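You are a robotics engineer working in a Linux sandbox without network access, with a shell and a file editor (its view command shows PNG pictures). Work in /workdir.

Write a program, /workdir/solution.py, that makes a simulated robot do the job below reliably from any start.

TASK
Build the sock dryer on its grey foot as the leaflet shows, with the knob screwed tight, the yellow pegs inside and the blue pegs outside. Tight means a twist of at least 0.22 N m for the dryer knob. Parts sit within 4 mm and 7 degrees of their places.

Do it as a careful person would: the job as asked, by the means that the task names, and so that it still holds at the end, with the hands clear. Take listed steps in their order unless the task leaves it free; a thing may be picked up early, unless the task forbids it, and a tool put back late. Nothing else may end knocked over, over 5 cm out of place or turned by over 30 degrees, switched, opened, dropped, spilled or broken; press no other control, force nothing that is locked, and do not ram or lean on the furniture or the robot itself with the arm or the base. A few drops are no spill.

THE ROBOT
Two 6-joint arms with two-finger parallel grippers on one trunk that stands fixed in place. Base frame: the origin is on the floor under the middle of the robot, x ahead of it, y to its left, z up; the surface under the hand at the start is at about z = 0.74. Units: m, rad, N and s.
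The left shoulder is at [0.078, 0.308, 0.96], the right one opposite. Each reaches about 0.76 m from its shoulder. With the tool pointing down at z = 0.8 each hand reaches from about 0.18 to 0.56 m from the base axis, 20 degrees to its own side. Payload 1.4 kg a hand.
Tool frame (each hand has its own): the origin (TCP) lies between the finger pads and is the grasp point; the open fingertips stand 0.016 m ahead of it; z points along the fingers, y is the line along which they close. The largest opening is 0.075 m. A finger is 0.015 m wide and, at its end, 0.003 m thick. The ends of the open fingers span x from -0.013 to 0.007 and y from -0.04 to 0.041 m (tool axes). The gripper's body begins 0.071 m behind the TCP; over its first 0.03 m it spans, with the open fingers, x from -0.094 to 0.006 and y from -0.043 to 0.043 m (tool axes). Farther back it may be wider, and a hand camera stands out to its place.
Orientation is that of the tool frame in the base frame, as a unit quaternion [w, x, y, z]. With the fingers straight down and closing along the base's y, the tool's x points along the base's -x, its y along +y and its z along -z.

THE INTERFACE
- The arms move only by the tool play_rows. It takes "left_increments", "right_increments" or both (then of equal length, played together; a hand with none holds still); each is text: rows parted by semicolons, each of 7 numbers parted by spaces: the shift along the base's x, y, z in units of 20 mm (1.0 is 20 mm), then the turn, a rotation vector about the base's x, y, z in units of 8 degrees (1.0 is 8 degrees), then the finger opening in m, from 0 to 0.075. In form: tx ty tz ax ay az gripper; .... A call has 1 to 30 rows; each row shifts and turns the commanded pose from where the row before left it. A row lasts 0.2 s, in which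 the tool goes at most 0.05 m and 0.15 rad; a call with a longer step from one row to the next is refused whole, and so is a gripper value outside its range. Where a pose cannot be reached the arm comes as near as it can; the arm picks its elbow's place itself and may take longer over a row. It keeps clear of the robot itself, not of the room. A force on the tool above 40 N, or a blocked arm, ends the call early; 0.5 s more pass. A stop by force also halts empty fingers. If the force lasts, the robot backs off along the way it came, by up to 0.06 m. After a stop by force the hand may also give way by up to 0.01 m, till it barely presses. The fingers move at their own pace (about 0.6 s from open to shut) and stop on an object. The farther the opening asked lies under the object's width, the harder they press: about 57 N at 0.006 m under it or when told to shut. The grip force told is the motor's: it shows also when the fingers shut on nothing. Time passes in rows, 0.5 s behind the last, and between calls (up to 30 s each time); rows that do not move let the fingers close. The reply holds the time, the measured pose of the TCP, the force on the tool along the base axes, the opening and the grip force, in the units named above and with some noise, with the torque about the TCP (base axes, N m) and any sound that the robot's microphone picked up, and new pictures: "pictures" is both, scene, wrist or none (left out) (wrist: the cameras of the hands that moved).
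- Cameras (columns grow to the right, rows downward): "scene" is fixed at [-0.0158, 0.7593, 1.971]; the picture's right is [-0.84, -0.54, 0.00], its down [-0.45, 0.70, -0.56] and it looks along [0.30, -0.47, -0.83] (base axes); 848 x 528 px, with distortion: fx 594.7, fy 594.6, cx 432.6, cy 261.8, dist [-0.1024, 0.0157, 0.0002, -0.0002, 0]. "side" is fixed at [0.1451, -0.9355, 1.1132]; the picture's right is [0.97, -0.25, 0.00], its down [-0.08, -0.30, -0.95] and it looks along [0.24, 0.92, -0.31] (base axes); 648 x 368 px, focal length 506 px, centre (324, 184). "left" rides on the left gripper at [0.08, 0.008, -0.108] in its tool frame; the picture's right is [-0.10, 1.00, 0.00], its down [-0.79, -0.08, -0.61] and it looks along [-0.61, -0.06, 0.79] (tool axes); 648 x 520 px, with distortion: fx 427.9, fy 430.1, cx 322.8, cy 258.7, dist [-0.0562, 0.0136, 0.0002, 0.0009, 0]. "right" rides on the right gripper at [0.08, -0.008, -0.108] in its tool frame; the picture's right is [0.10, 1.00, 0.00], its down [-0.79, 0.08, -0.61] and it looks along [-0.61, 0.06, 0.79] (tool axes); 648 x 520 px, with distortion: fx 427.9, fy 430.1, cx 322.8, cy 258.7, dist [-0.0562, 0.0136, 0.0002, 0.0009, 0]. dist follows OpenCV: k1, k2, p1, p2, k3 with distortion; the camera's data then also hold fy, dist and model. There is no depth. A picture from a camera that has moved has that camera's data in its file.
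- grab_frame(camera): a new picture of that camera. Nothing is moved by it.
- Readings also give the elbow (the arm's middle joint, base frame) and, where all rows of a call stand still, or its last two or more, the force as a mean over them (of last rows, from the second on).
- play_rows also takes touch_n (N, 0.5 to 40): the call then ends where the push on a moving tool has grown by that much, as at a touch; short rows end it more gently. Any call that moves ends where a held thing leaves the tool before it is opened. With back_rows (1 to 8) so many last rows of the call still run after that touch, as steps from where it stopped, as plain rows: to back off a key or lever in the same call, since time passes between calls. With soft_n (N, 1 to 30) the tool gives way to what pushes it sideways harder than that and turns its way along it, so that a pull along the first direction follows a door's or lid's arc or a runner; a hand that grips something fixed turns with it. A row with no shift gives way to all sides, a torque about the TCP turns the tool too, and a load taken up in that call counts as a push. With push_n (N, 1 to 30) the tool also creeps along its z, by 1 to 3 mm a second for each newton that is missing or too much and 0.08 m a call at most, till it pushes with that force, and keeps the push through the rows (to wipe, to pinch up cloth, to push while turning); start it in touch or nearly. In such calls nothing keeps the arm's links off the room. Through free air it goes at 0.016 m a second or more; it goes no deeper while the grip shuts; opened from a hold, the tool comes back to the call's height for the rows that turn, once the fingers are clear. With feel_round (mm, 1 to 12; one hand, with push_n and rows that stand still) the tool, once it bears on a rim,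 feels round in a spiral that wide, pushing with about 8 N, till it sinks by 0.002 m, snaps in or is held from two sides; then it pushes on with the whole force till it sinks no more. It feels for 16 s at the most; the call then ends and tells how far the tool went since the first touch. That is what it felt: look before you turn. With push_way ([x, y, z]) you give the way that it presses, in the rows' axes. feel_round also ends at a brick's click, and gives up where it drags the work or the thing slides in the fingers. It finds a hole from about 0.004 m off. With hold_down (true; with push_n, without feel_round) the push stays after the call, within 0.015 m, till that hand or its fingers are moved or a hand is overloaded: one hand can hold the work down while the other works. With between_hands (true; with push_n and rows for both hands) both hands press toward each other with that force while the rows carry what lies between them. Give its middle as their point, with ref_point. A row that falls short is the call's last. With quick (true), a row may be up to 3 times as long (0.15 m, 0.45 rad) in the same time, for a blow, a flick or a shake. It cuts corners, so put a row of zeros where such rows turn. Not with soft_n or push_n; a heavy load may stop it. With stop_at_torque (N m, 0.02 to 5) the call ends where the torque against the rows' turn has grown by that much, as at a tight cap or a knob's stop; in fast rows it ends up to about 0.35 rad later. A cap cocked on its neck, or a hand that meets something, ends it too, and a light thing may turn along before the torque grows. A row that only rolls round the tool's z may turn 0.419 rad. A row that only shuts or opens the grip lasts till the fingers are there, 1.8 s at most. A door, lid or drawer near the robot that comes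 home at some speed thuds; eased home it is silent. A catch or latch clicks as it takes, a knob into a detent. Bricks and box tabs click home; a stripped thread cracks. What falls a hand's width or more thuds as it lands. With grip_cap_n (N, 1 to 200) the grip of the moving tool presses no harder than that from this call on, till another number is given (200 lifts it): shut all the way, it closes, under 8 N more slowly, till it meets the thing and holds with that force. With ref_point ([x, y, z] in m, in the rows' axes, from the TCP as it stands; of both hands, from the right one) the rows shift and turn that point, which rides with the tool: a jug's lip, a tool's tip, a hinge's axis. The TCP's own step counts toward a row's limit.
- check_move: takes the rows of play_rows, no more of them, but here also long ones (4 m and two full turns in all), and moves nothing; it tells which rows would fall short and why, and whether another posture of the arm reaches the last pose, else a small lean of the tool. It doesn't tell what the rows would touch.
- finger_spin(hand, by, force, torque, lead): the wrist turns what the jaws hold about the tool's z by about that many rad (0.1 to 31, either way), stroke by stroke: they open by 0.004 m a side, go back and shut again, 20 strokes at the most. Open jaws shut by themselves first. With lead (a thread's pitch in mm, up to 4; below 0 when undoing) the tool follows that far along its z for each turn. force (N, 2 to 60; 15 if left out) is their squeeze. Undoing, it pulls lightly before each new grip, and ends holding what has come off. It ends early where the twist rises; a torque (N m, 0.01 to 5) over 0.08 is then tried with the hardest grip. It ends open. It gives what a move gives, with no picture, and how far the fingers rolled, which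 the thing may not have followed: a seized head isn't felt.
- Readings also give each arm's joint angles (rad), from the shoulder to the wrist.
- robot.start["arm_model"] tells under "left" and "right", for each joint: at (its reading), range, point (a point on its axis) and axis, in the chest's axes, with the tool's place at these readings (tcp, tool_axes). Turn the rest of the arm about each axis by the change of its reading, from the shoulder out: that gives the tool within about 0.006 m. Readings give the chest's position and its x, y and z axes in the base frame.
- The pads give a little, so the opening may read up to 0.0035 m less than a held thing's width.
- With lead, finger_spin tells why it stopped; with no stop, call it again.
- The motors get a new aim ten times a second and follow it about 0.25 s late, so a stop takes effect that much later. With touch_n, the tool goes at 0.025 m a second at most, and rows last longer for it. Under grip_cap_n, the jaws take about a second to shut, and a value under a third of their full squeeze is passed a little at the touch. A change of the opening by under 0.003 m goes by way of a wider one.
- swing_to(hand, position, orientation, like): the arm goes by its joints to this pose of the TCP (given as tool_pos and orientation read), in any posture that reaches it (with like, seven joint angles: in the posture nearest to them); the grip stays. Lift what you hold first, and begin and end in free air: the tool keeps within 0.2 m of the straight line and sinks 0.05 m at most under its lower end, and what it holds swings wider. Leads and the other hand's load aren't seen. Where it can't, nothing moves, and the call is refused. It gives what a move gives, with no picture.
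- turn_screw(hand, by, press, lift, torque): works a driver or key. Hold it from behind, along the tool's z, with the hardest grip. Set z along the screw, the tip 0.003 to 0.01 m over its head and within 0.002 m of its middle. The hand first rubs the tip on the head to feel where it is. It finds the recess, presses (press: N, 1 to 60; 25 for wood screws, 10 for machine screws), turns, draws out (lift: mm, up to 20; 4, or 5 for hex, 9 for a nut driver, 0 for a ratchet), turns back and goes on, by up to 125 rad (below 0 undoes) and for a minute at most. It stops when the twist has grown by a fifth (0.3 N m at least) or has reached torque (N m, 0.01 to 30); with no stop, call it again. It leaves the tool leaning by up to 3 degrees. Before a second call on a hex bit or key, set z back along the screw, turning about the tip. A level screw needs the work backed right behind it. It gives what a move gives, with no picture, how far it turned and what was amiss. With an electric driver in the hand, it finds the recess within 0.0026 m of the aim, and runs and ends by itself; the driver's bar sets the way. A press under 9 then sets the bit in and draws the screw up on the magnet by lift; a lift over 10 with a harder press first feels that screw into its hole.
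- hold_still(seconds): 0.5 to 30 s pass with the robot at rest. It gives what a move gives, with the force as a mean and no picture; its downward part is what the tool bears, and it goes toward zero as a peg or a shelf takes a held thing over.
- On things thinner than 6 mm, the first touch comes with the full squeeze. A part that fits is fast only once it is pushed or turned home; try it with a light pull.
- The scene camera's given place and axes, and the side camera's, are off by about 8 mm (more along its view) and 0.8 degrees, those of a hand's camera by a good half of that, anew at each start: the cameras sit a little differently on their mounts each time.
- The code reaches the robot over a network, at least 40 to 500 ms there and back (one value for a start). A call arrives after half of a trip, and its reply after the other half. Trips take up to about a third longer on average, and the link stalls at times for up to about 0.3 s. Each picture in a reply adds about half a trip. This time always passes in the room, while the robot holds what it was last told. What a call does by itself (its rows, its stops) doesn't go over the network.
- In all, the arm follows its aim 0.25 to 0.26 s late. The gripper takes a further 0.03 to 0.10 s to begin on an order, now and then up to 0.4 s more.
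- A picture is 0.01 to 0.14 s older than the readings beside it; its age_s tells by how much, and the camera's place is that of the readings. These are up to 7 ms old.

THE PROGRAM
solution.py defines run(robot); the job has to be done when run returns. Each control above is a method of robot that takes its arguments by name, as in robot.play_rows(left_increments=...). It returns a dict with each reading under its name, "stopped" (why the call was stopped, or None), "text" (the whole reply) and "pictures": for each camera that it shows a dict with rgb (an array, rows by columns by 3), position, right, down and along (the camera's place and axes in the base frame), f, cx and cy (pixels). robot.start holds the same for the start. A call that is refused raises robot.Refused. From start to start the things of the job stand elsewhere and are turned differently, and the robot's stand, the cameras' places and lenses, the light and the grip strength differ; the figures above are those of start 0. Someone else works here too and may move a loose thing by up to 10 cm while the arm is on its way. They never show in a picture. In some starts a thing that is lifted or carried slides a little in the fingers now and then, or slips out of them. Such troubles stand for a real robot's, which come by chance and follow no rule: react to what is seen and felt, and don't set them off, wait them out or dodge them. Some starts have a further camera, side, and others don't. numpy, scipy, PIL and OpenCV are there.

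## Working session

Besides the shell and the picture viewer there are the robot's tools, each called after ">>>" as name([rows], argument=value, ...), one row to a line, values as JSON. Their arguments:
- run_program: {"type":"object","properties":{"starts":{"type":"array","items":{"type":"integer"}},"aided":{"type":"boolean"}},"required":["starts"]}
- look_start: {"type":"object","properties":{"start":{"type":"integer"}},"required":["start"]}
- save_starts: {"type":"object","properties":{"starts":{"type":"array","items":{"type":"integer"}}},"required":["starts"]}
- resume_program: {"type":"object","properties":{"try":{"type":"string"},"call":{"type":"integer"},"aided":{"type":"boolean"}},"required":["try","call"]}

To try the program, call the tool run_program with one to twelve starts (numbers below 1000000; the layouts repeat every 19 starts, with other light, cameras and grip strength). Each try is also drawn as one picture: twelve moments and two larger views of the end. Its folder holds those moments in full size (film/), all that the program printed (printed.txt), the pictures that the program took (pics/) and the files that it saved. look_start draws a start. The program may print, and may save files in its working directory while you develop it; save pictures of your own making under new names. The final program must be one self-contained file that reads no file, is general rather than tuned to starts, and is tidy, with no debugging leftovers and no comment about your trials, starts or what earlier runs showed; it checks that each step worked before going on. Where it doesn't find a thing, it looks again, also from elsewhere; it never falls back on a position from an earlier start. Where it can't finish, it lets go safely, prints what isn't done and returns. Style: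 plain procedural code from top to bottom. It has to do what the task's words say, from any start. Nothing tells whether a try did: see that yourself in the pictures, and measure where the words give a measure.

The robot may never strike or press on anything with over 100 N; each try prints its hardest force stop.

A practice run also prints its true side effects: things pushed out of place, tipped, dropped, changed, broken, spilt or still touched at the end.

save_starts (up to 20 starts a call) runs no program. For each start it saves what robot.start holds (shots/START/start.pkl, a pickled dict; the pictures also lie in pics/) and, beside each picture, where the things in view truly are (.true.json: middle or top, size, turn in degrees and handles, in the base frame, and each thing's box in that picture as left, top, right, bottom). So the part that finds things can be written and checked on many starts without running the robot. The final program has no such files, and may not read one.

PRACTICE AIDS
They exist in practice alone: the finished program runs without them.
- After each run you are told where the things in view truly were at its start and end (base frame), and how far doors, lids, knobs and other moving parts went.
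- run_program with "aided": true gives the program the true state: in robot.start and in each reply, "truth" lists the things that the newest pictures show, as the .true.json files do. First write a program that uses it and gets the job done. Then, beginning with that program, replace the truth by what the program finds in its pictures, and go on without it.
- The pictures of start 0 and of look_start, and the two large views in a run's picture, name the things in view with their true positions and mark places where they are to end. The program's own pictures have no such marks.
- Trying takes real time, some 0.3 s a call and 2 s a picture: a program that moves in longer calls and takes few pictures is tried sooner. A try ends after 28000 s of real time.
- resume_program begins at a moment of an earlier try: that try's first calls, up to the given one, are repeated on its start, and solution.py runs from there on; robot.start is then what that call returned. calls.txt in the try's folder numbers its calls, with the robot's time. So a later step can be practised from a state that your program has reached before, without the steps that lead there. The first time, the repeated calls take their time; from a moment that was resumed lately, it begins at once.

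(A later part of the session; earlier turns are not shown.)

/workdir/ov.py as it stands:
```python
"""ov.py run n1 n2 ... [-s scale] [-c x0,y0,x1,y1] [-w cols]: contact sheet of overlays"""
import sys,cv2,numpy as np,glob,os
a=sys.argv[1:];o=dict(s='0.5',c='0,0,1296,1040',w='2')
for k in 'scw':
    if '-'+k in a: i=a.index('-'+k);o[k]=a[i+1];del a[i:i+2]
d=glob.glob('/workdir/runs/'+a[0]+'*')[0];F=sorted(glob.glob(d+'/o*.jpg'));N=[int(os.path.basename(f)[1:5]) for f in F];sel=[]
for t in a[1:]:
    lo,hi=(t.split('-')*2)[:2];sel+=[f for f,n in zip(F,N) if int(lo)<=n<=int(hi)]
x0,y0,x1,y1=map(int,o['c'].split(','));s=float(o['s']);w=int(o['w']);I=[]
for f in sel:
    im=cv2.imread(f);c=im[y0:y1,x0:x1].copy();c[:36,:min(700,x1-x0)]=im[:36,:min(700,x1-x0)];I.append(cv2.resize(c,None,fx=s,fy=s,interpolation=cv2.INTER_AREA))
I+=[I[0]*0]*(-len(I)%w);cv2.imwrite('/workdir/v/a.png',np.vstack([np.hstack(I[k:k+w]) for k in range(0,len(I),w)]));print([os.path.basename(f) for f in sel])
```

>>> run_program(starts=[94,95,96,97,98,99,100,101,102,103,104,105])

```text
start 94: the program ran to its end; ended at 1479 s after 783 calls; force stops 0; side effects: none; picture: runs/024_start94/film.png
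truly, at the start (base frame, m): dryer foot middle [0.447, 0.067, 0.766], turned -110.0 degrees; drip dish middle [0.333, 0.31, 0.753], turned -90.0 degrees; square post middle [0.512, 0.265, 0.855], turned -82.0 degrees; dryer hub middle [0.545, 0.386, 0.751], turned 27.0 degrees; dryer arm middle [0.296, -0.349, 0.749], turned -5.0 degrees; yellow sock peg middle [0.506, -0.214, 0.788], turned -85.0 degrees; blue sock peg middle [0.554, -0.21, 0.788], turned -85.0 degrees; dryer arm middle [0.376, -0.131, 0.749], turned 103.0 degrees; yellow sock peg middle [0.511, -0.26, 0.788], turned -85.0 degrees; blue sock peg middle [0.559, -0.256, 0.788], turned -85.0 degrees; dryer arm middle [0.372, -0.319, 0.759], turned -120.0 degrees; yellow sock peg middle [0.563, -0.301, 0.788], turned -85.0 degrees; blue sock peg middle [0.515, -0.306, 0.788], turned -85.0 degrees; dryer arm middle [0.304, 0.079, 0.749], turned -108.0 degrees; yellow sock peg middle [0.567, -0.347, 0.788], turned -85.0 degrees; blue sock peg middle [0.52, -0.352, 0.788], turned -85.0 degrees
truly, at the end (base frame, m): dryer foot middle [0.288, 0.041, 0.766], turned -89.0 degrees; drip dish middle [0.288, 0.041, 0.771], turned -28.0 degrees; square post middle [0.288, 0.04, 0.865], turned -179.0 degrees; dryer hub middle [0.288, 0.04, 0.944], turned 1.0 degrees; dryer arm middle [0.222, 0.04, 0.95], turned -179.0 degrees; yellow sock peg middle [0.225, 0.04, 0.945], turned 1.0 degrees; blue sock peg middle [0.389, 0.038, 0.945], turned -1.0 degrees; dryer arm middle [0.287, 0.106, 0.95], turned 91.0 degrees; yellow sock peg middle [0.288, -0.022, 0.945], turned -89.0 degrees; blue sock peg middle [0.286, 0.142, 0.945], turned -89.0 degrees; dryer arm middle [0.288, -0.025, 0.95], turned -89.0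 degrees; yellow sock peg middle [0.35, 0.039, 0.945], turned -1.0 degrees; blue sock peg middle [0.288, -0.062, 0.945], turned 91.0 degrees; dryer arm middle [0.353, 0.039, 0.95], turned -1.0 degrees; yellow sock peg middle [0.287, 0.103, 0.945], turned 91.0 degrees; blue sock peg middle [0.185, 0.039, 0.945], turned 1.0 degrees
step end calls 783 cpu 158 troubles 0

start 95: the program ran to its end; ended at 1446 s after 739 calls; force stops 0; side effects: none; picture: runs/024_start95/film.png
truly, at the start (base frame, m): dryer foot middle [0.355, -0.033, 0.766], turned 170.0 degrees; drip dish middle [0.382, 0.398, 0.753], turned -97.0 degrees; square post middle [0.536, 0.207, 0.855], turned -96.0 degrees; dryer hub middle [0.607, 0.376, 0.751], turned 139.0 degrees; dryer arm middle [0.357, -0.398, 0.746], turned -96.0 degrees; yellow sock peg middle [0.514, -0.186, 0.788], turned -102.0 degrees; blue sock peg middle [0.561, -0.196, 0.788], turned -102.0 degrees; dryer arm middle [0.491, 0.091, 0.749], turned 71.0 degrees; yellow sock peg middle [0.504, -0.231, 0.788], turned -102.0 degrees; blue sock peg middle [0.551, -0.241, 0.788], turned -102.0 degrees; dryer arm middle [0.307, -0.246, 0.759], turned -89.0 degrees; yellow sock peg middle [0.542, -0.286, 0.788], turned -102.0 degrees; blue sock peg middle [0.495, -0.276, 0.788], turned -102.0 degrees; dryer arm middle [0.373, 0.107, 0.749], turned 69.0 degrees; yellow sock peg middle [0.532, -0.331, 0.788], turned -102.0 degrees; blue sock peg middle [0.485, -0.321, 0.788], turned -102.0 degrees
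truly, at the end (base frame, m): dryer foot middle [0.298, 0.023, 0.766], turned 179.0 degrees; drip dish middle [0.298, 0.023, 0.771], turned -6.0 degrees; square post middle [0.298, 0.023, 0.865], turned 179.0 degrees; dryer hub middle [0.298, 0.023, 0.944], turned 88.0 degrees; dryer arm middle [0.363, 0.021, 0.95], turned -1.0 degrees; yellow sock peg middle [0.295, -0.038, 0.945], turned -93.0 degrees; blue sock peg middle [0.301, 0.125, 0.945], turned -92.0 degrees; dryer arm middle [0.3, 0.089, 0.95], turned 88.0 degrees; yellow sock peg middle [0.3, 0.085, 0.945], turned -92.0 degrees; blue sock peg middle [0.4, 0.02, 0.945], turned 0.0 degrees; dryer arm middle [0.295, -0.042, 0.95], turned -93.0 degrees; yellow sock peg middle [0.236, 0.023, 0.945], turned 1.0 degrees; blue sock peg middle [0.196, 0.022, 0.945], turned 0.0 degrees; dryer arm middle [0.232, 0.022, 0.95], turned -179.0 degrees; yellow sock peg middle [0.36, 0.021, 0.945], turned -1.0 degrees; blue sock peg middle [0.294, -0.078, 0.945], turned -94.0 degrees
step end calls 739 cpu 141 troubles 0

start 96: the program ran to its end; ended at 1261 s after 715 calls; force stops 0; side effects: none; picture: runs/024_start96/film.png
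truly, at the start (base frame, m): dryer foot middle [0.344, 0.102, 0.766], turned 12.0 degrees; drip dish middle [0.319, 0.38, 0.753], turned -85.0 degrees; square post middle [0.538, 0.398, 0.855], turned -109.0 degrees; dryer hub middle [0.536, 0.276, 0.751], turned -140.0 degrees; dryer arm middle [0.232, -0.213, 0.759], turned -106.0 degrees; yellow sock peg middle [0.505, -0.101, 0.788], turned -103.0 degrees; blue sock peg middle [0.551, -0.112, 0.788], turned -103.0 degrees; dryer arm middle [0.404, -0.102, 0.749], turned -133.0 degrees; yellow sock peg middle [0.494, -0.146, 0.788], turned -103.0 degrees; blue sock peg middle [0.541, -0.157, 0.788], turned -103.0 degrees; dryer arm middle [0.324, -0.241, 0.759], turned -106.0 degrees; yellow sock peg middle [0.53, -0.202, 0.788], turned -103.0 degrees; blue sock peg middle [0.483, -0.191, 0.788], turned -103.0 degrees; dryer arm middle [0.368, -0.048, 0.749], turned 30.0 degrees; yellow sock peg middle [0.519, -0.247, 0.788], turned -103.0 degrees; blue sock peg middle [0.473, -0.235, 0.788], turned -103.0 degrees
truly, at the end (base frame, m): dryer foot middle [0.29, 0.03, 0.766], turned -1.0 degrees; drip dish middle [0.29, 0.031, 0.771], turned -86.0 degrees; square post middle [0.29, 0.03, 0.865], turned -91.0 degrees; dryer hub middle [0.289, 0.03, 0.944], turned 179.0 degrees; dryer arm middle [0.355, 0.029, 0.95], turned -1.0 degrees; yellow sock peg middle [0.287, -0.032, 0.945], turned -91.0 degrees; blue sock peg middle [0.392, 0.028, 0.945], turned -1.0 degrees; dryer arm middle [0.291, 0.095, 0.95], turned 89.0 degrees; yellow sock peg middle [0.228, 0.028, 0.945], turned 1.0 degrees; blue sock peg middle [0.187, 0.026, 0.945], turned 0.0 degrees; dryer arm middle [0.287, -0.036, 0.95], turned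 -92.0 degrees; yellow sock peg middle [0.292, 0.091, 0.945], turned -91.0 degrees; blue sock peg middle [0.286, -0.072, 0.945], turned -92.0 degrees; dryer arm middle [0.224, 0.028, 0.95], turned -178.0 degrees; yellow sock peg middle [0.351, 0.028, 0.945], turned -1.0 degrees; blue sock peg middle [0.292, 0.132, 0.945], turned -91.0 degrees
step end calls 715 cpu 130 troubles 2

start 97: the program ran to its end; ended at 1268 s after 714 calls; force stops 0; side effects: none; picture: runs/024_start97/film.png
truly, at the start (base frame, m): dryer foot middle [0.455, 0.058, 0.766], turned 142.0 degrees; drip dish middle [0.318, 0.337, 0.753], turned -94.0 degrees; square post middle [0.539, 0.274, 0.855], turned -75.0 degrees; dryer hub middle [0.501, 0.397, 0.751], turned 36.0 degrees; dryer arm middle [0.22, -0.305, 0.759], turned -86.0 degrees; yellow sock peg middle [0.487, -0.135, 0.788], turned -102.0 degrees; blue sock peg middle [0.534, -0.145, 0.788], turned -102.0 degrees; dryer arm middle [0.268, -0.301, 0.759], turned -86.0 degrees; yellow sock peg middle [0.477, -0.18, 0.788], turned -102.0 degrees; blue sock peg middle [0.524, -0.19, 0.788], turned -102.0 degrees; dryer arm middle [0.257, -0.049, 0.749], turned -162.0 degrees; yellow sock peg middle [0.515, -0.235, 0.788], turned -102.0 degrees; blue sock peg middle [0.468, -0.225, 0.788], turned -102.0 degrees; dryer arm middle [0.285, -0.141, 0.749], turned 167.0 degrees; yellow sock peg middle [0.506, -0.28, 0.788], turned -102.0 degrees; blue sock peg middle [0.459, -0.27, 0.788], turned -102.0 degrees
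truly, at the end (base frame, m): dryer foot middle [0.286, 0.015, 0.766], turned 177.0 degrees; drip dish middle [0.286, 0.016, 0.771], turned -6.0 degrees; square post middle [0.285, 0.015, 0.865], turned 177.0 degrees; dryer hub middle [0.285, 0.015, 0.944], turned -3.0 degrees; dryer arm middle [0.22, 0.017, 0.95], turned 178.0 degrees; yellow sock peg middle [0.348, 0.011, 0.945], turned -3.0 degrees; blue sock peg middle [0.286, 0.116, 0.945], turned -91.0 degrees; dryer arm middle [0.283, -0.051, 0.95], turned -92.0 degrees; yellow sock peg middle [0.283, -0.047, 0.945], turned -91.0 degrees; blue sock peg middle [0.387, 0.01, 0.945], turned 177.0 degrees; dryer arm middle [0.351, 0.011, 0.95], turned -3.0 degrees; yellow sock peg middle [0.286, 0.077, 0.945], turned -90.0 degrees; blue sock peg middle [0.281, -0.087, 0.945], turned -93.0 degrees; dryer arm middle [0.286, 0.08, 0.95], turned 90.0 degrees; yellow sock peg middle [0.224, 0.017, 0.945], turned -2.0 degrees; blue sock peg middle [0.184, 0.018, 0.945], turned -3.0 degrees
step end calls 714 cpu 115 troubles 0

start 98: the program ran to its end; ended at 1428 s after 661 calls; force stops 0; side effects: none; picture: runs/024_start98/film.png
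truly, at the start (base frame, m): dryer foot middle [0.319, 0.019, 0.766], turned 94.0 degrees; drip dish middle [0.269, 0.45, 0.753], turned -95.0 degrees; square post middle [0.475, 0.347, 0.855], turned -111.0 degrees; dryer hub middle [0.654, 0.347, 0.751], turned 57.0 degrees; dryer arm middle [0.2, -0.202, 0.759], turned -74.0 degrees; yellow sock peg middle [0.429, -0.114, 0.788], turned -95.0 degrees; blue sock peg middle [0.477, -0.118, 0.788], turned -95.0 degrees; dryer arm middle [0.246, -0.188, 0.759], turned -74.0 degrees; yellow sock peg middle [0.424, -0.16, 0.788], turned -95.0 degrees; blue sock peg middle [0.472, -0.164, 0.788], turned -95.0 degrees; dryer arm middle [0.386, 0.171, 0.749], turned 32.0 degrees; yellow sock peg middle [0.468, -0.21, 0.788], turned -95.0 degrees; blue sock peg middle [0.42, -0.205, 0.788], turned -95.0 degrees; dryer arm middle [0.424, -0.346, 0.749], turned 169.0 degrees; yellow sock peg middle [0.464, -0.256, 0.788], turned -95.0 degrees; blue sock peg middle [0.416, -0.251, 0.788], turned -95.0 degrees
truly, at the end (base frame, m): dryer foot middle [0.291, -0.002, 0.766], turned 87.0 degrees; drip dish middle [0.291, -0.001, 0.771], turned -5.0 degrees; square post middle [0.291, -0.002, 0.865], turned -93.0 degrees; dryer hub middle [0.291, -0.002, 0.944], turned -3.0 degrees; dryer arm middle [0.357, -0.006, 0.95], turned -3.0 degrees; yellow sock peg middle [0.295, 0.06, 0.945], turned -93.0 degrees; blue sock peg middle [0.283, -0.103, 0.945], turned -95.0 degrees; dryer arm middle [0.286, -0.067, 0.95], turned -95.0 degrees; yellow sock peg middle [0.286, -0.064, 0.945], turned -94.0 degrees; blue sock peg middle [0.189, 0.003, 0.945], turned -3.0 degrees; dryer arm middle [0.295, 0.064, 0.95], turned 87.0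 degrees; yellow sock peg middle [0.353, -0.006, 0.945], turned -3.0 degrees; blue sock peg middle [0.296, 0.1, 0.945], turned -94.0 degrees; dryer arm middle [0.226, 0.002, 0.95], turned 177.0 degrees; yellow sock peg middle [0.229, 0.002, 0.945], turned -4.0 degrees; blue sock peg middle [0.393, -0.008, 0.945], turned 176.0 degrees
step end calls 661 cpu 184 troubles 1

start 99: the program ran to its end; ended at 1265 s after 747 calls; force stops 0; side effects: none; picture: runs/024_start99/film.png
truly, at the start (base frame, m): dryer foot middle [0.4, 0.062, 0.766], turned -10.0 degrees; drip dish middle [0.265, 0.402, 0.753], turned -94.0 degrees; square post middle [0.516, 0.271, 0.855], turned -62.0 degrees; dryer hub middle [0.592, 0.373, 0.751], turned -64.0 degrees; dryer arm middle [0.256, -0.421, 0.749], turned -4.0 degrees; yellow sock peg middle [0.413, -0.113, 0.788], turned -75.0 degrees; blue sock peg middle [0.46, -0.101, 0.788], turned -75.0 degrees; dryer arm middle [0.227, -0.078, 0.749], turned 80.0 degrees; yellow sock peg middle [0.425, -0.158, 0.788], turned -75.0 degrees; blue sock peg middle [0.472, -0.145, 0.788], turned -75.0 degrees; dryer arm middle [0.292, -0.256, 0.759], turned -88.0 degrees; yellow sock peg middle [0.484, -0.189, 0.788], turned -75.0 degrees; blue sock peg middle [0.437, -0.202, 0.788], turned -75.0 degrees; dryer arm middle [0.304, -0.118, 0.749], turned 71.0 degrees; yellow sock peg middle [0.496, -0.234, 0.788], turned -75.0 degrees; blue sock peg middle [0.449, -0.246, 0.788], turned -75.0 degrees
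truly, at the end (base frame, m): dryer foot middle [0.288, 0.023, 0.766], turned -2.0 degrees; drip dish middle [0.289, 0.024, 0.771], turned -3.0 degrees; square post middle [0.288, 0.023, 0.865], turned 178.0 degrees; dryer hub middle [0.288, 0.023, 0.944], turned 177.0 degrees; dryer arm middle [0.223, 0.026, 0.95], turned 178.0 degrees; yellow sock peg middle [0.227, 0.026, 0.945], turned -3.0 degrees; blue sock peg middle [0.187, 0.027, 0.945], turned -2.0 degrees; dryer arm middle [0.354, 0.019, 0.95], turned -3.0 degrees; yellow sock peg middle [0.287, -0.039, 0.945], turned -92.0 degrees; blue sock peg middle [0.391, 0.018, 0.945], turned -2.0 degrees; dryer arm middle [0.287, -0.042, 0.95], turned -90.0 degrees; yellow sock peg middle [0.351, 0.019, 0.945], turned -3.0 degrees; blue sock peg middle [0.287, -0.079, 0.945], turned -90.0 degrees; dryer arm middle [0.291, 0.089, 0.95], turned 87.0 degrees; yellow sock peg middle [0.291, 0.085, 0.945], turned 87.0 degrees; blue sock peg middle [0.293, 0.125, 0.945], turned 88.0 degrees
step end calls 747 cpu 142 troubles 0

start 100: the program ran to its end; ended at 1560 s after 700 calls; force stops 0; side effects: none; picture: runs/024_start100/film.png
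truly, at the start (base frame, m): dryer foot middle [0.344, 0.152, 0.766], turned -94.0 degrees; drip dish middle [0.331, 0.475, 0.753], turned -88.0 degrees; square post middle [0.534, 0.363, 0.855], turned -94.0 degrees; dryer hub middle [0.531, 0.488, 0.751], turned -86.0 degrees; dryer arm middle [0.204, 0.209, 0.749], turned 15.0 degrees; yellow sock peg middle [0.434, -0.032, 0.788], turned -102.0 degrees; blue sock peg middle [0.481, -0.042, 0.788], turned -102.0 degrees; dryer arm middle [0.23, -0.041, 0.749], turned 16.0 degrees; yellow sock peg middle [0.425, -0.077, 0.788], turned -102.0 degrees; blue sock peg middle [0.472, -0.087, 0.788], turned -102.0 degrees; dryer arm middle [0.26, -0.171, 0.759], turned -104.0 degrees; yellow sock peg middle [0.462, -0.132, 0.788], turned -102.0 degrees; blue sock peg middle [0.415, -0.122, 0.788], turned -102.0 degrees; dryer arm middle [0.307, -0.183, 0.759], turned -104.0 degrees; yellow sock peg middle [0.453, -0.177, 0.788], turned -102.0 degrees; blue sock peg middle [0.406, -0.167, 0.788], turned -102.0 degrees
truly, at the end (base frame, m): dryer foot middle [0.292, 0.038, 0.766], turned -90.0 degrees; drip dish middle [0.292, 0.039, 0.771], turned 2.0 degrees; square post middle [0.292, 0.038, 0.865], turned -90.0 degrees; dryer hub middle [0.292, 0.038, 0.944], turned 180.0 degrees; dryer arm middle [0.226, 0.039, 0.95], turned -180.0 degrees; yellow sock peg middle [0.291, -0.024, 0.945], turned -92.0 degrees; blue sock peg middle [0.292, 0.14, 0.945], turned -91.0 degrees; dryer arm middle [0.292, 0.104, 0.95], turned 90.0 degrees; yellow sock peg middle [0.354, 0.04, 0.945], turned 2.0 degrees; blue sock peg middle [0.394, 0.041, 0.945], turned 180.0 degrees; dryer arm middle [0.357, 0.04, 0.95], turned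 2.0 degrees; yellow sock peg middle [0.292, 0.1, 0.945], turned -90.0 degrees; blue sock peg middle [0.291, -0.064, 0.945], turned -90.0 degrees; dryer arm middle [0.291, -0.027, 0.95], turned -90.0 degrees; yellow sock peg middle [0.23, 0.039, 0.945], turned 0.0 degrees; blue sock peg middle [0.19, 0.038, 0.945], turned -1.0 degrees
step end calls 700 cpu 127 troubles 0

start 101: the program ran to its end; ended at 1597 s after 770 calls; force stops 0; side effects: none; picture: runs/024_start101/film.png
truly, at the start (base frame, m): dryer foot middle [0.449, -0.027, 0.766], turned 22.0 degrees; drip dish middle [0.324, 0.256, 0.753], turned -98.0 degrees; square post middle [0.544, 0.136, 0.855], turned -109.0 degrees; dryer hub middle [0.636, 0.315, 0.751], turned -88.0 degrees; dryer arm middle [0.221, -0.367, 0.759], turned -84.0 degrees; yellow sock peg middle [0.51, -0.214, 0.788], turned -103.0 degrees; blue sock peg middle [0.557, -0.225, 0.788], turned -103.0 degrees; dryer arm middle [0.236, -0.154, 0.749], turned 60.0 degrees; yellow sock peg middle [0.499, -0.259, 0.788], turned -103.0 degrees; blue sock peg middle [0.546, -0.27, 0.788], turned -103.0 degrees; dryer arm middle [0.298, -0.492, 0.749], turned 34.0 degrees; yellow sock peg middle [0.536, -0.315, 0.788], turned -103.0 degrees; blue sock peg middle [0.489, -0.304, 0.788], turned -103.0 degrees; dryer arm middle [0.406, -0.227, 0.746], turned 89.0 degrees; yellow sock peg middle [0.525, -0.36, 0.788], turned -103.0 degrees; blue sock peg middle [0.478, -0.349, 0.788], turned -103.0 degrees
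truly, at the end (base frame, m): dryer foot middle [0.291, 0.028, 0.766], turned 3.0 degrees; drip dish middle [0.291, 0.029, 0.771], turned -94.0 degrees; square post middle [0.291, 0.028, 0.865], turned -87.0 degrees; dryer hub middle [0.291, 0.029, 0.944], turned -88.0 degrees; dryer arm middle [0.29, -0.037, 0.95], turned -92.0 degrees; yellow sock peg middle [0.291, -0.033, 0.945], turned -92.0 degrees; blue sock peg middle [0.393, 0.032, 0.945], turned -179.0 degrees; dryer arm middle [0.225, 0.027, 0.95], turned -178.0 degrees; yellow sock peg middle [0.229, 0.027, 0.945], turned 1.0 degrees; blue sock peg middle [0.289, 0.131, 0.945], turned -89.0 degrees; dryer arm middle [0.29, 0.094, 0.95], turned 91.0 degrees; yellow sock peg middle [0.353, 0.03, 0.945], turned 2.0 degrees; blue sock peg middle [0.189, 0.026, 0.945], turned 1.0 degrees; dryer arm middle [0.357, 0.03, 0.95], turned 2.0 degrees; yellow sock peg middle [0.29, 0.091, 0.945], turned -89.0 degrees; blue sock peg middle [0.288, -0.073, 0.945], turned -92.0 degrees
step end calls 770 cpu 158 troubles 1

start 102: the program ran to its end; ended at 1214 s after 656 calls; force stops 0; side effects: none; picture: runs/024_start102/film.png
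truly, at the start (base frame, m): dryer foot middle [0.321, 0.173, 0.766], turned 94.0 degrees; drip dish middle [0.35, 0.502, 0.753], turned -94.0 degrees; square post middle [0.552, 0.388, 0.855], turned -76.0 degrees; dryer hub middle [0.589, 0.485, 0.751], turned 103.0 degrees; dryer arm middle [0.223, -0.163, 0.759], turned -99.0 degrees; yellow sock peg middle [0.467, -0.1, 0.788], turned -95.0 degrees; blue sock peg middle [0.515, -0.104, 0.788], turned -95.0 degrees; dryer arm middle [0.516, 0.085, 0.749], turned 171.0 degrees; yellow sock peg middle [0.463, -0.146, 0.788], turned -95.0 degrees; blue sock peg middle [0.51, -0.15, 0.788], turned -95.0 degrees; dryer arm middle [0.485, -0.007, 0.749], turned 9.0 degrees; yellow sock peg middle [0.506, -0.196, 0.788], turned -95.0 degrees; blue sock peg middle [0.459, -0.192, 0.788], turned -95.0 degrees; dryer arm middle [0.667, -0.195, 0.746], turned -76.0 degrees; yellow sock peg middle [0.502, -0.242, 0.788], turned -95.0 degrees; blue sock peg middle [0.454, -0.237, 0.788], turned -95.0 degrees
truly, at the end (base frame, m): dryer foot middle [0.293, 0.029, 0.766], turned 89.0 degrees; drip dish middle [0.293, 0.03, 0.771], turned -97.0 degrees; square post middle [0.293, 0.029, 0.865], turned -90.0 degrees; dryer hub middle [0.293, 0.029, 0.944], turned -1.0 degrees; dryer arm middle [0.292, -0.036, 0.95], turned -91.0 degrees; yellow sock peg middle [0.294, 0.091, 0.945], turned -91.0 degrees; blue sock peg middle [0.294, 0.132, 0.945], turned -91.0 degrees; dryer arm middle [0.294, 0.095, 0.95], turned 89.0 degrees; yellow sock peg middle [0.355, 0.028, 0.945], turned 0.0 degrees; blue sock peg middle [0.291, -0.073, 0.945], turned -91.0 degrees; dryer arm middle [0.227, 0.03, 0.95], turned 180.0 degrees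; yellow sock peg middle [0.292, -0.033, 0.945], turned -91.0 degrees; blue sock peg middle [0.191, 0.03, 0.945], turned 0.0 degrees; dryer arm middle [0.359, 0.028, 0.95], turned -1.0 degrees; yellow sock peg middle [0.231, 0.03, 0.945], turned -1.0 degrees; blue sock peg middle [0.395, 0.028, 0.945], turned 0.0 degrees
step end calls 656 cpu 128 troubles 0

start 103: the program ran to its end; ended at 390 s after 188 calls; force stops 0; side effects: none; picture: runs/024_start103/film.png
truly, at the start (base frame, m): dryer foot middle [0.482, 0.017, 0.766], turned -179.0 degrees; drip dish middle [0.318, 0.243, 0.753], turned -87.0 degrees; square post middle [0.508, 0.193, 0.855], turned -96.0 degrees; dryer hub middle [0.499, 0.308, 0.751], turned -114.0 degrees; dryer arm middle [0.245, 0.013, 0.749], turned -109.0 degrees; yellow sock peg middle [0.451, -0.2, 0.788], turned -77.0 degrees; blue sock peg middle [0.498, -0.19, 0.788], turned -77.0 degrees; dryer arm middle [0.267, -0.32, 0.759], turned -99.0 degrees; yellow sock peg middle [0.461, -0.245, 0.788], turned -77.0 degrees; blue sock peg middle [0.508, -0.235, 0.788], turned -77.0 degrees; dryer arm middle [0.315, -0.328, 0.759], turned -99.0 degrees; yellow sock peg middle [0.518, -0.279, 0.788], turned -77.0 degrees; blue sock peg middle [0.471, -0.29, 0.788], turned -77.0 degrees; dryer arm middle [0.338, -0.008, 0.749], turned -61.0 degrees; yellow sock peg middle [0.528, -0.324, 0.788], turned -77.0 degrees; blue sock peg middle [0.481, -0.335, 0.788], turned -77.0 degrees
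truly, at the end (base frame, m): dryer foot middle [0.406, 0.125, 0.766], turned -128.0 degrees; drip dish middle [0.406, 0.124, 0.771], turned -35.0 degrees; square post middle [0.406, 0.125, 0.865], turned -38.0 degrees; dryer hub middle [0.499, 0.308, 0.751], turned -114.0 degrees; dryer arm middle [0.27, 0.468, 0.749], turned -56.0 degrees; yellow sock peg middle [0.451, -0.2, 0.788], turned -77.0 degrees; blue sock peg middle [0.498, -0.19, 0.788], turned -77.0 degrees; dryer arm middle [0.267, -0.32, 0.759], turned -99.0 degrees; yellow sock peg middle [0.461, -0.245, 0.788], turned -77.0 degrees; blue sock peg middle [0.508, -0.235, 0.788], turned -77.0 degrees; dryer arm middle [0.315, -0.328, 0.759], turned -99.0 degrees; yellow sock peg middle [0.518, -0.279, 0.788], turned -77.0 degrees; blue sock peg middle [0.471, -0.29, 0.788], turned -77.0 degrees; dryer arm middle [0.353, -0.187, 0.749], turned -61.0 degrees; yellow sock peg middle [0.528, -0.324, 0.788], turned -77.0 degrees; blue sock peg middle [0.481, -0.335, 0.788], turned -77.0 degrees
step post 1 calls 188 cpu 124 troubles 20

start 104: the program ran to its end; ended at 1218 s after 682 calls; force stops 0; side effects: none; picture: runs/024_start104/film.png
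truly, at the start (base frame, m): dryer foot middle [0.276, 0.086, 0.766], turned 171.0 degrees; drip dish middle [0.264, 0.32, 0.753], turned -93.0 degrees; square post middle [0.481, 0.202, 0.855], turned -103.0 degrees; dryer hub middle [0.456, 0.297, 0.751], turned -116.0 degrees; dryer arm middle [0.502, -0.099, 0.749], turned 75.0 degrees; yellow sock peg middle [0.394, -0.254, 0.788], turned -85.0 degrees; blue sock peg middle [0.442, -0.25, 0.788], turned -85.0 degrees; dryer arm middle [0.202, -0.388, 0.749], turned -35.0 degrees; yellow sock peg middle [0.398, -0.3, 0.788], turned -85.0 degrees; blue sock peg middle [0.446, -0.296, 0.788], turned -85.0 degrees; dryer arm middle [0.257, -0.254, 0.759], turned -96.0 degrees; yellow sock peg middle [0.449, -0.342, 0.788], turned -85.0 degrees; blue sock peg middle [0.402, -0.346, 0.788], turned -85.0 degrees; dryer arm middle [0.36, -0.127, 0.749], turned -176.0 degrees; yellow sock peg middle [0.453, -0.388, 0.788], turned -85.0 degrees; blue sock peg middle [0.405, -0.392, 0.788], turned -85.0 degrees
truly, at the end (base frame, m): dryer foot middle [0.289, 0.035, 0.766], turned 179.0 degrees; drip dish middle [0.288, 0.035, 0.771], turned -12.0 degrees; square post middle [0.289, 0.035, 0.865], turned 178.0 degrees; dryer hub middle [0.289, 0.035, 0.944], turned 177.0 degrees; dryer arm middle [0.292, 0.101, 0.95], turned 87.0 degrees; yellow sock peg middle [0.227, 0.038, 0.945], turned -3.0 degrees; blue sock peg middle [0.294, 0.137, 0.945], turned -93.0 degrees; dryer arm middle [0.223, 0.038, 0.95], turned 178.0 degrees; yellow sock peg middle [0.292, 0.097, 0.945], turned 87.0 degrees; blue sock peg middle [0.39, 0.028, 0.945], turned -2.0 degrees; dryer arm middle [0.284, -0.03, 0.95], turned -95.0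 degrees; yellow sock peg middle [0.35, 0.031, 0.945], turned -3.0 degrees; blue sock peg middle [0.281, -0.067, 0.945], turned 84.0 degrees; dryer arm middle [0.354, 0.031, 0.95], turned -4.0 degrees; yellow sock peg middle [0.284, -0.027, 0.945], turned 87.0 degrees; blue sock peg middle [0.187, 0.039, 0.945], turned -2.0 degrees
step end calls 682 cpu 174 troubles 0

start 105: the program ran to its end; ended at 1529 s after 842 calls; force stops 0; side effects: none; picture: runs/024_start105/film.png
truly, at the start (base frame, m): dryer foot middle [0.335, -0.021, 0.766], turned 6.0 degrees; drip dish middle [0.26, 0.358, 0.753], turned -91.0 degrees; square post middle [0.463, 0.349, 0.855], turned -79.0 degrees; dryer hub middle [0.408, 0.154, 0.751], turned 66.0 degrees; dryer arm middle [0.298, -0.417, 0.749], turned -68.0 degrees; yellow sock peg middle [0.431, -0.16, 0.788], turned -90.0 degrees; blue sock peg middle [0.479, -0.16, 0.788], turned -90.0 degrees; dryer arm middle [0.216, -0.181, 0.759], turned -80.0 degrees; yellow sock peg middle [0.431, -0.206, 0.788], turned -90.0 degrees; blue sock peg middle [0.479, -0.206, 0.788], turned -90.0 degrees; dryer arm middle [0.264, -0.173, 0.759], turned -80.0 degrees; yellow sock peg middle [0.479, -0.252, 0.788], turned -90.0 degrees; blue sock peg middle [0.431, -0.252, 0.788], turned -90.0 degrees; dryer arm middle [0.342, -0.303, 0.749], turned 111.0 degrees; yellow sock peg middle [0.479, -0.298, 0.788], turned -90.0 degrees; blue sock peg middle [0.431, -0.298, 0.788], turned -90.0 degrees
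truly, at the end (base frame, m): dryer foot middle [0.293, 0.013, 0.766], turned 1.0 degrees; drip dish middle [0.292, 0.014, 0.771], turned -92.0 degrees; square post middle [0.293, 0.013, 0.865], turned -89.0 degrees; dryer hub middle [0.293, 0.013, 0.944], turned 1.0 degrees; dryer arm middle [0.227, 0.012, 0.95], turned -179.0 degrees; yellow sock peg middle [0.292, 0.076, 0.945], turned -90.0 degrees; blue sock peg middle [0.395, 0.009, 0.945], turned 179.0 degrees; dryer arm middle [0.358, 0.011, 0.95], turned -3.0 degrees; yellow sock peg middle [0.231, 0.013, 0.945], turned 1.0 degrees; blue sock peg middle [0.291, 0.115, 0.945], turned -88.0 degrees; dryer arm middle [0.294, -0.053, 0.95], turned -89.0 degrees; yellow sock peg middle [0.355, 0.011, 0.945], turned -3.0 degrees; blue sock peg middle [0.294, -0.089, 0.945], turned -89.0 degrees; dryer arm middle [0.292, 0.079, 0.95], turned 91.0 degrees; yellow sock peg middle [0.294, -0.049, 0.945], turned 90.0 degrees; blue sock peg middle [0.191, 0.011, 0.945], turned 1.0 degrees
step end calls 842 cpu 231 troubles 5
```

```bash
cd /workdir; cut -c1-170 runs/024_start103/log.txt | head -75; grep -H -E '^trying' runs/024_start{96,98,101,105}/log.txt | cut -c6-
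```

```text
== step the foot call 15 pics 12 cpu 44
aside arm2 right 0.6
aside arm3 left 0.9
== step dish 1 call 79 pics 20 cpu 55
take dish left 0.3

  peck dish l [ 0.7 -0.8 37.7]    [ 1.6 -1.8 35.3] [ 2. -2.  8.]
  draw dish l [ 0.1 -3.8 37. ]    [-0.2  2.7 32.6] [-1. -5. -1.]    [ 0.2  0.5 22.1] [ 3. -5. -3.]
  push    [0.2 0.6 2. ] [ 1. -0.  2.]
  sway 3    [ 0.4 -0.1  1.4] [ 2. -4.  2.]    align l 76 81 n41 [ 0.4 -0.   1.3  0.1 -0.1  0.4]
  home [0.3 0.5 0.4]
    check dish 84 77 [ 0.3 -0.1 -1.2]
== step post 1 call 112 pics 25 cpu 60
take post left 0.3
    align l 81 0 n0     align r 88 79 n35 [-6.6 -2.5  0.5 -0.1  0.2 -0.5]
    align l 84 0 n0     align r 81 59 n29 [-0.6  0.5 -1.   0.1  0.   0.1]

  peck post l [ 0.1 -0.9 39. ]    [ 0.9 -0.8 35.5] [ 1. -2.  8.]
  sway 2    [ 1.7  2.8 35.2] [-2.  3. -0.]    [ 1.7  2.  35. ] [1. 0. 5.]
  out    [ 0.7  1.4 43.2] [-0.  0.  0.]    align l 80 0 n0     align r 85 75 n39 [ 0.  -0.2 -0.8 -0.   0.  -0.1]

  peck post l [ 0.2  0.5 38.4]    [ 0.9  0.5 35.7] [-0. -1.  7.]
  draw post l [ 1.8  3.6 37.7]    [-4.7 -1.8 35.4] [1. 3. 1.]    [-1.2  1.4 24.2] [ 3. -4.  1.]
  push    [ 1.5 -0.2 17. ] [-0. -1. 13.]
  sway 3    [1.1 2.4 4. ] [ 3. -2.  1.]    align l 90 0 n0   home [1.1 2.5 3.2]
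    check post unseen
    check post unseen
    check post unseen
    check post unseen
trying again: cannot see the foot
  @170
trying again: no post at hand
  @186
trying again: no way to move the post
  @188
trying again: no way to move the post
  @188
trying again: no way to move the post
  @188
trying again: no way to move the post
  @188
trying again: no way to move the post
  @188
trying again: no way to move the post
  @188
trying again: no way to move the post
  @188
trying again: no way to move the post
  @188
trying again: no way to move the post
  @188
trying again: no way to move the post
  @188
trying again: no way to move the post
  @188
trying again: no way to move the post
  @188
trying again: no way to move the post
  @188
trying again: no way to move the post
  @188
trying again: no way to move the post
  @188
trying again: no way to move the post
  @188
trying again: no way to move the post
  @188
trying again: no way to move the post
  @188
Not done: post 1, hub 1, arm 1, arm 2, arm 3, arm 4, knob 1, tightening the knob, yellow 1, yellow 2, yellow 3, yellow 4, blue 1, blue 2, blue 3, blue 4, the last look
step post 1 calls 188 cpu 124 troubles 20
024_start96/log.txt:trying again: the arm2 slipped out of the right hand
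024_start96/log.txt:trying again: the foot is not where it was
024_start98/log.txt:trying again: the foot is not where it was
024_start101/log.txt:trying again: the knob is not where it was
024_start105/log.txt:trying again: the knob is not where it was
024_start105/log.txt:trying again: the knob is not where it was
024_start105/log.txt:trying again: the knob is not where it was
024_start105/log.txt:trying again: the knob is not where it was
024_start105/log.txt:trying again: the dish is not where it was
```

```bash
cd /workdir; ls runs/024_start103/o*.jpg | sed 's/.*o0*//;s/.jpg//' | tr '\n' ' '; python ov.py 024_start103 125-175 -s 0.3 -w 4
```

```text
 2 3 5 6 8 9 11 12 14 15 19 26 33 36 41 48 52 79 82 89 91 108 112 115 122 124 127 129 131 140 141 155 159 162 164 166 168 169 170 172 174 176 178 180 182 184 186 ['o0127.jpg', 'o0129.jpg', 'o0131.jpg', 'o0140.jpg', 'o0141.jpg', 'o0155.jpg', 'o0159.jpg', 'o0162.jpg', 'o0164.jpg', 'o0166.jpg', 'o0168.jpg', 'o0169.jpg', 'o0170.jpg', 'o0172.jpg', 'o0174.jpg']
```

View /workdir/v/a.png

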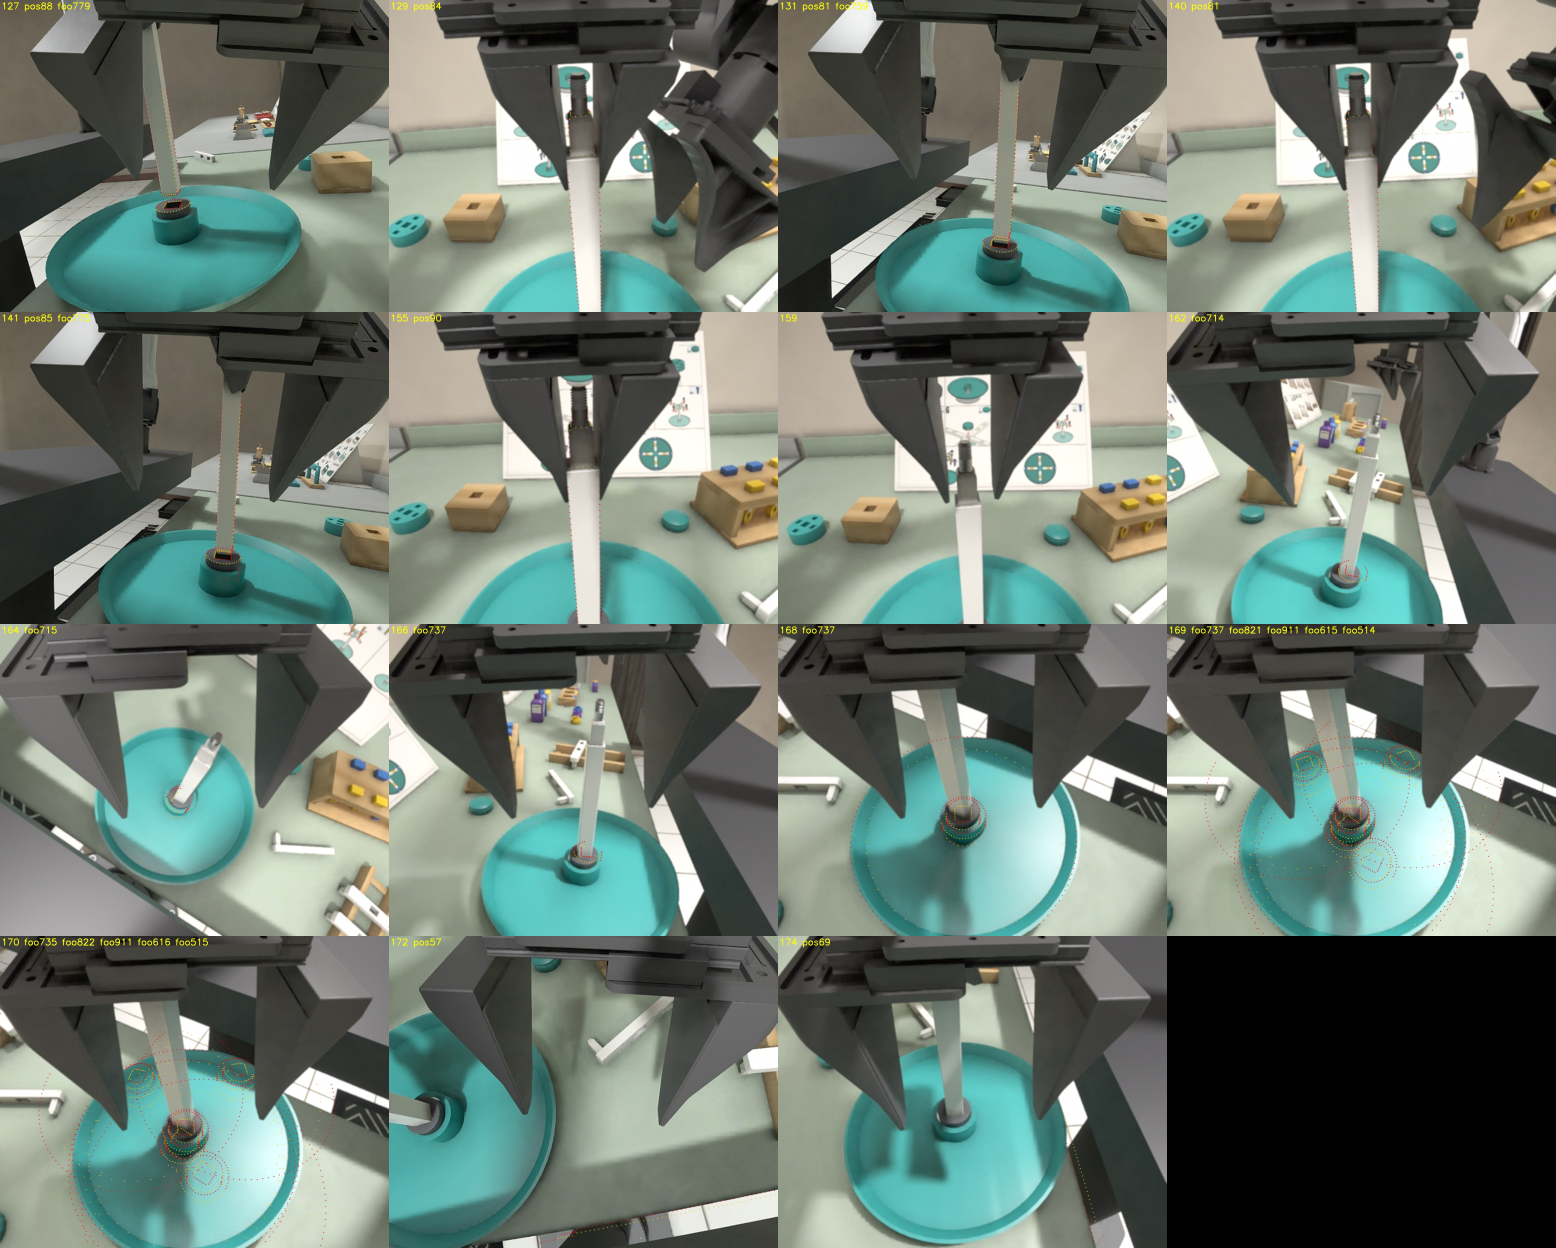

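```bash
cd /workdir && ls && wc -l src/*.py && ls runs | tail -30
```

```text
__pycache__
build.py
cal1.pkl
cal1.py
cal1.txt
cal2.py
cal3.pkl
cal3.py
cal4.pkl
cal4.py
col1.py
core.py
core_old.py
cover.py
d1.txt
d2.txt
dev.py
dry.py
dry.txt
du.py
e1.py
e2.py
e3.py
e4.py
e5.py
ed.py
eng.py
final.py
fr1.py
fr2.py
geo.py
kin.py
lg.py
log.txt
models.py
ov.py
p.prof
pics
runs
sheet.py
shots
solution.py
src
src_018
src_019
src_021
src_022
src_023
src_023pre
src_024
src_prewrap
start0
t1.pkl
t1.py
t10.py
t11.py
t12.py
t13.py
t14.pkl
t14.py
t15.py
t16.py
t17.py
t18.py
t19.py
t2.py
t20.py
t21.py
t22.py
t23.py
t24.py
t3.py
t30.py
t31.py
t32.py
t33.py
t34.py
t35.py
t36.py
t37.py
t38.py
t39.py
t4.py
t40.py
t41.py
t42.py
t43.py
t44.py
t45.py
t46.py
t5.py
t50.py
t51.py
t52.py
t53.py
t54.py
t55.py
t56.py
t57.py
t58.py
t6.py
t60.py
t61.py
t62.py
t63.py
t64.py
t65.py
t66.py
t67.py
t7.py
t70.py
t71.py
t72.py
t73.py
t74.py
t75.py
t76.py
t8.pkl
t8.py
t80.py
t81.py
t82.py
t83.py
t84.py
t85.py
t86.py
t87.py
t9.py
texts.txt
tools_list.py
util.py
v
wrap.py
x_chk.py
x_dev.py
x_lab.py
x_play.py
x_survey.py
   156 src/10_geom.py
   228 src/15_models.py
   207 src/20_move.py
   258 src/30_vision.py
    86 src/35_calibrate.py
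   207 src/40_room.py
   399 src/50_find.py
   265 src/60_plan.py
   745 src/70_handle.py
   362 src/80_job.py
  2913 total
022_start76
022_start77
022_start78
022_start79
022_start80
022_start81
023_start82
023_start83
023_start84
023_start85
023_start86
023_start87
023_start88
023_start89
023_start90
023_start91
023_start92
023_start93
024_start100
024_start101
024_start102
024_start103
024_start104
024_start105
024_start94
024_start95
024_start96
024_start97
024_start98
024_start99
```

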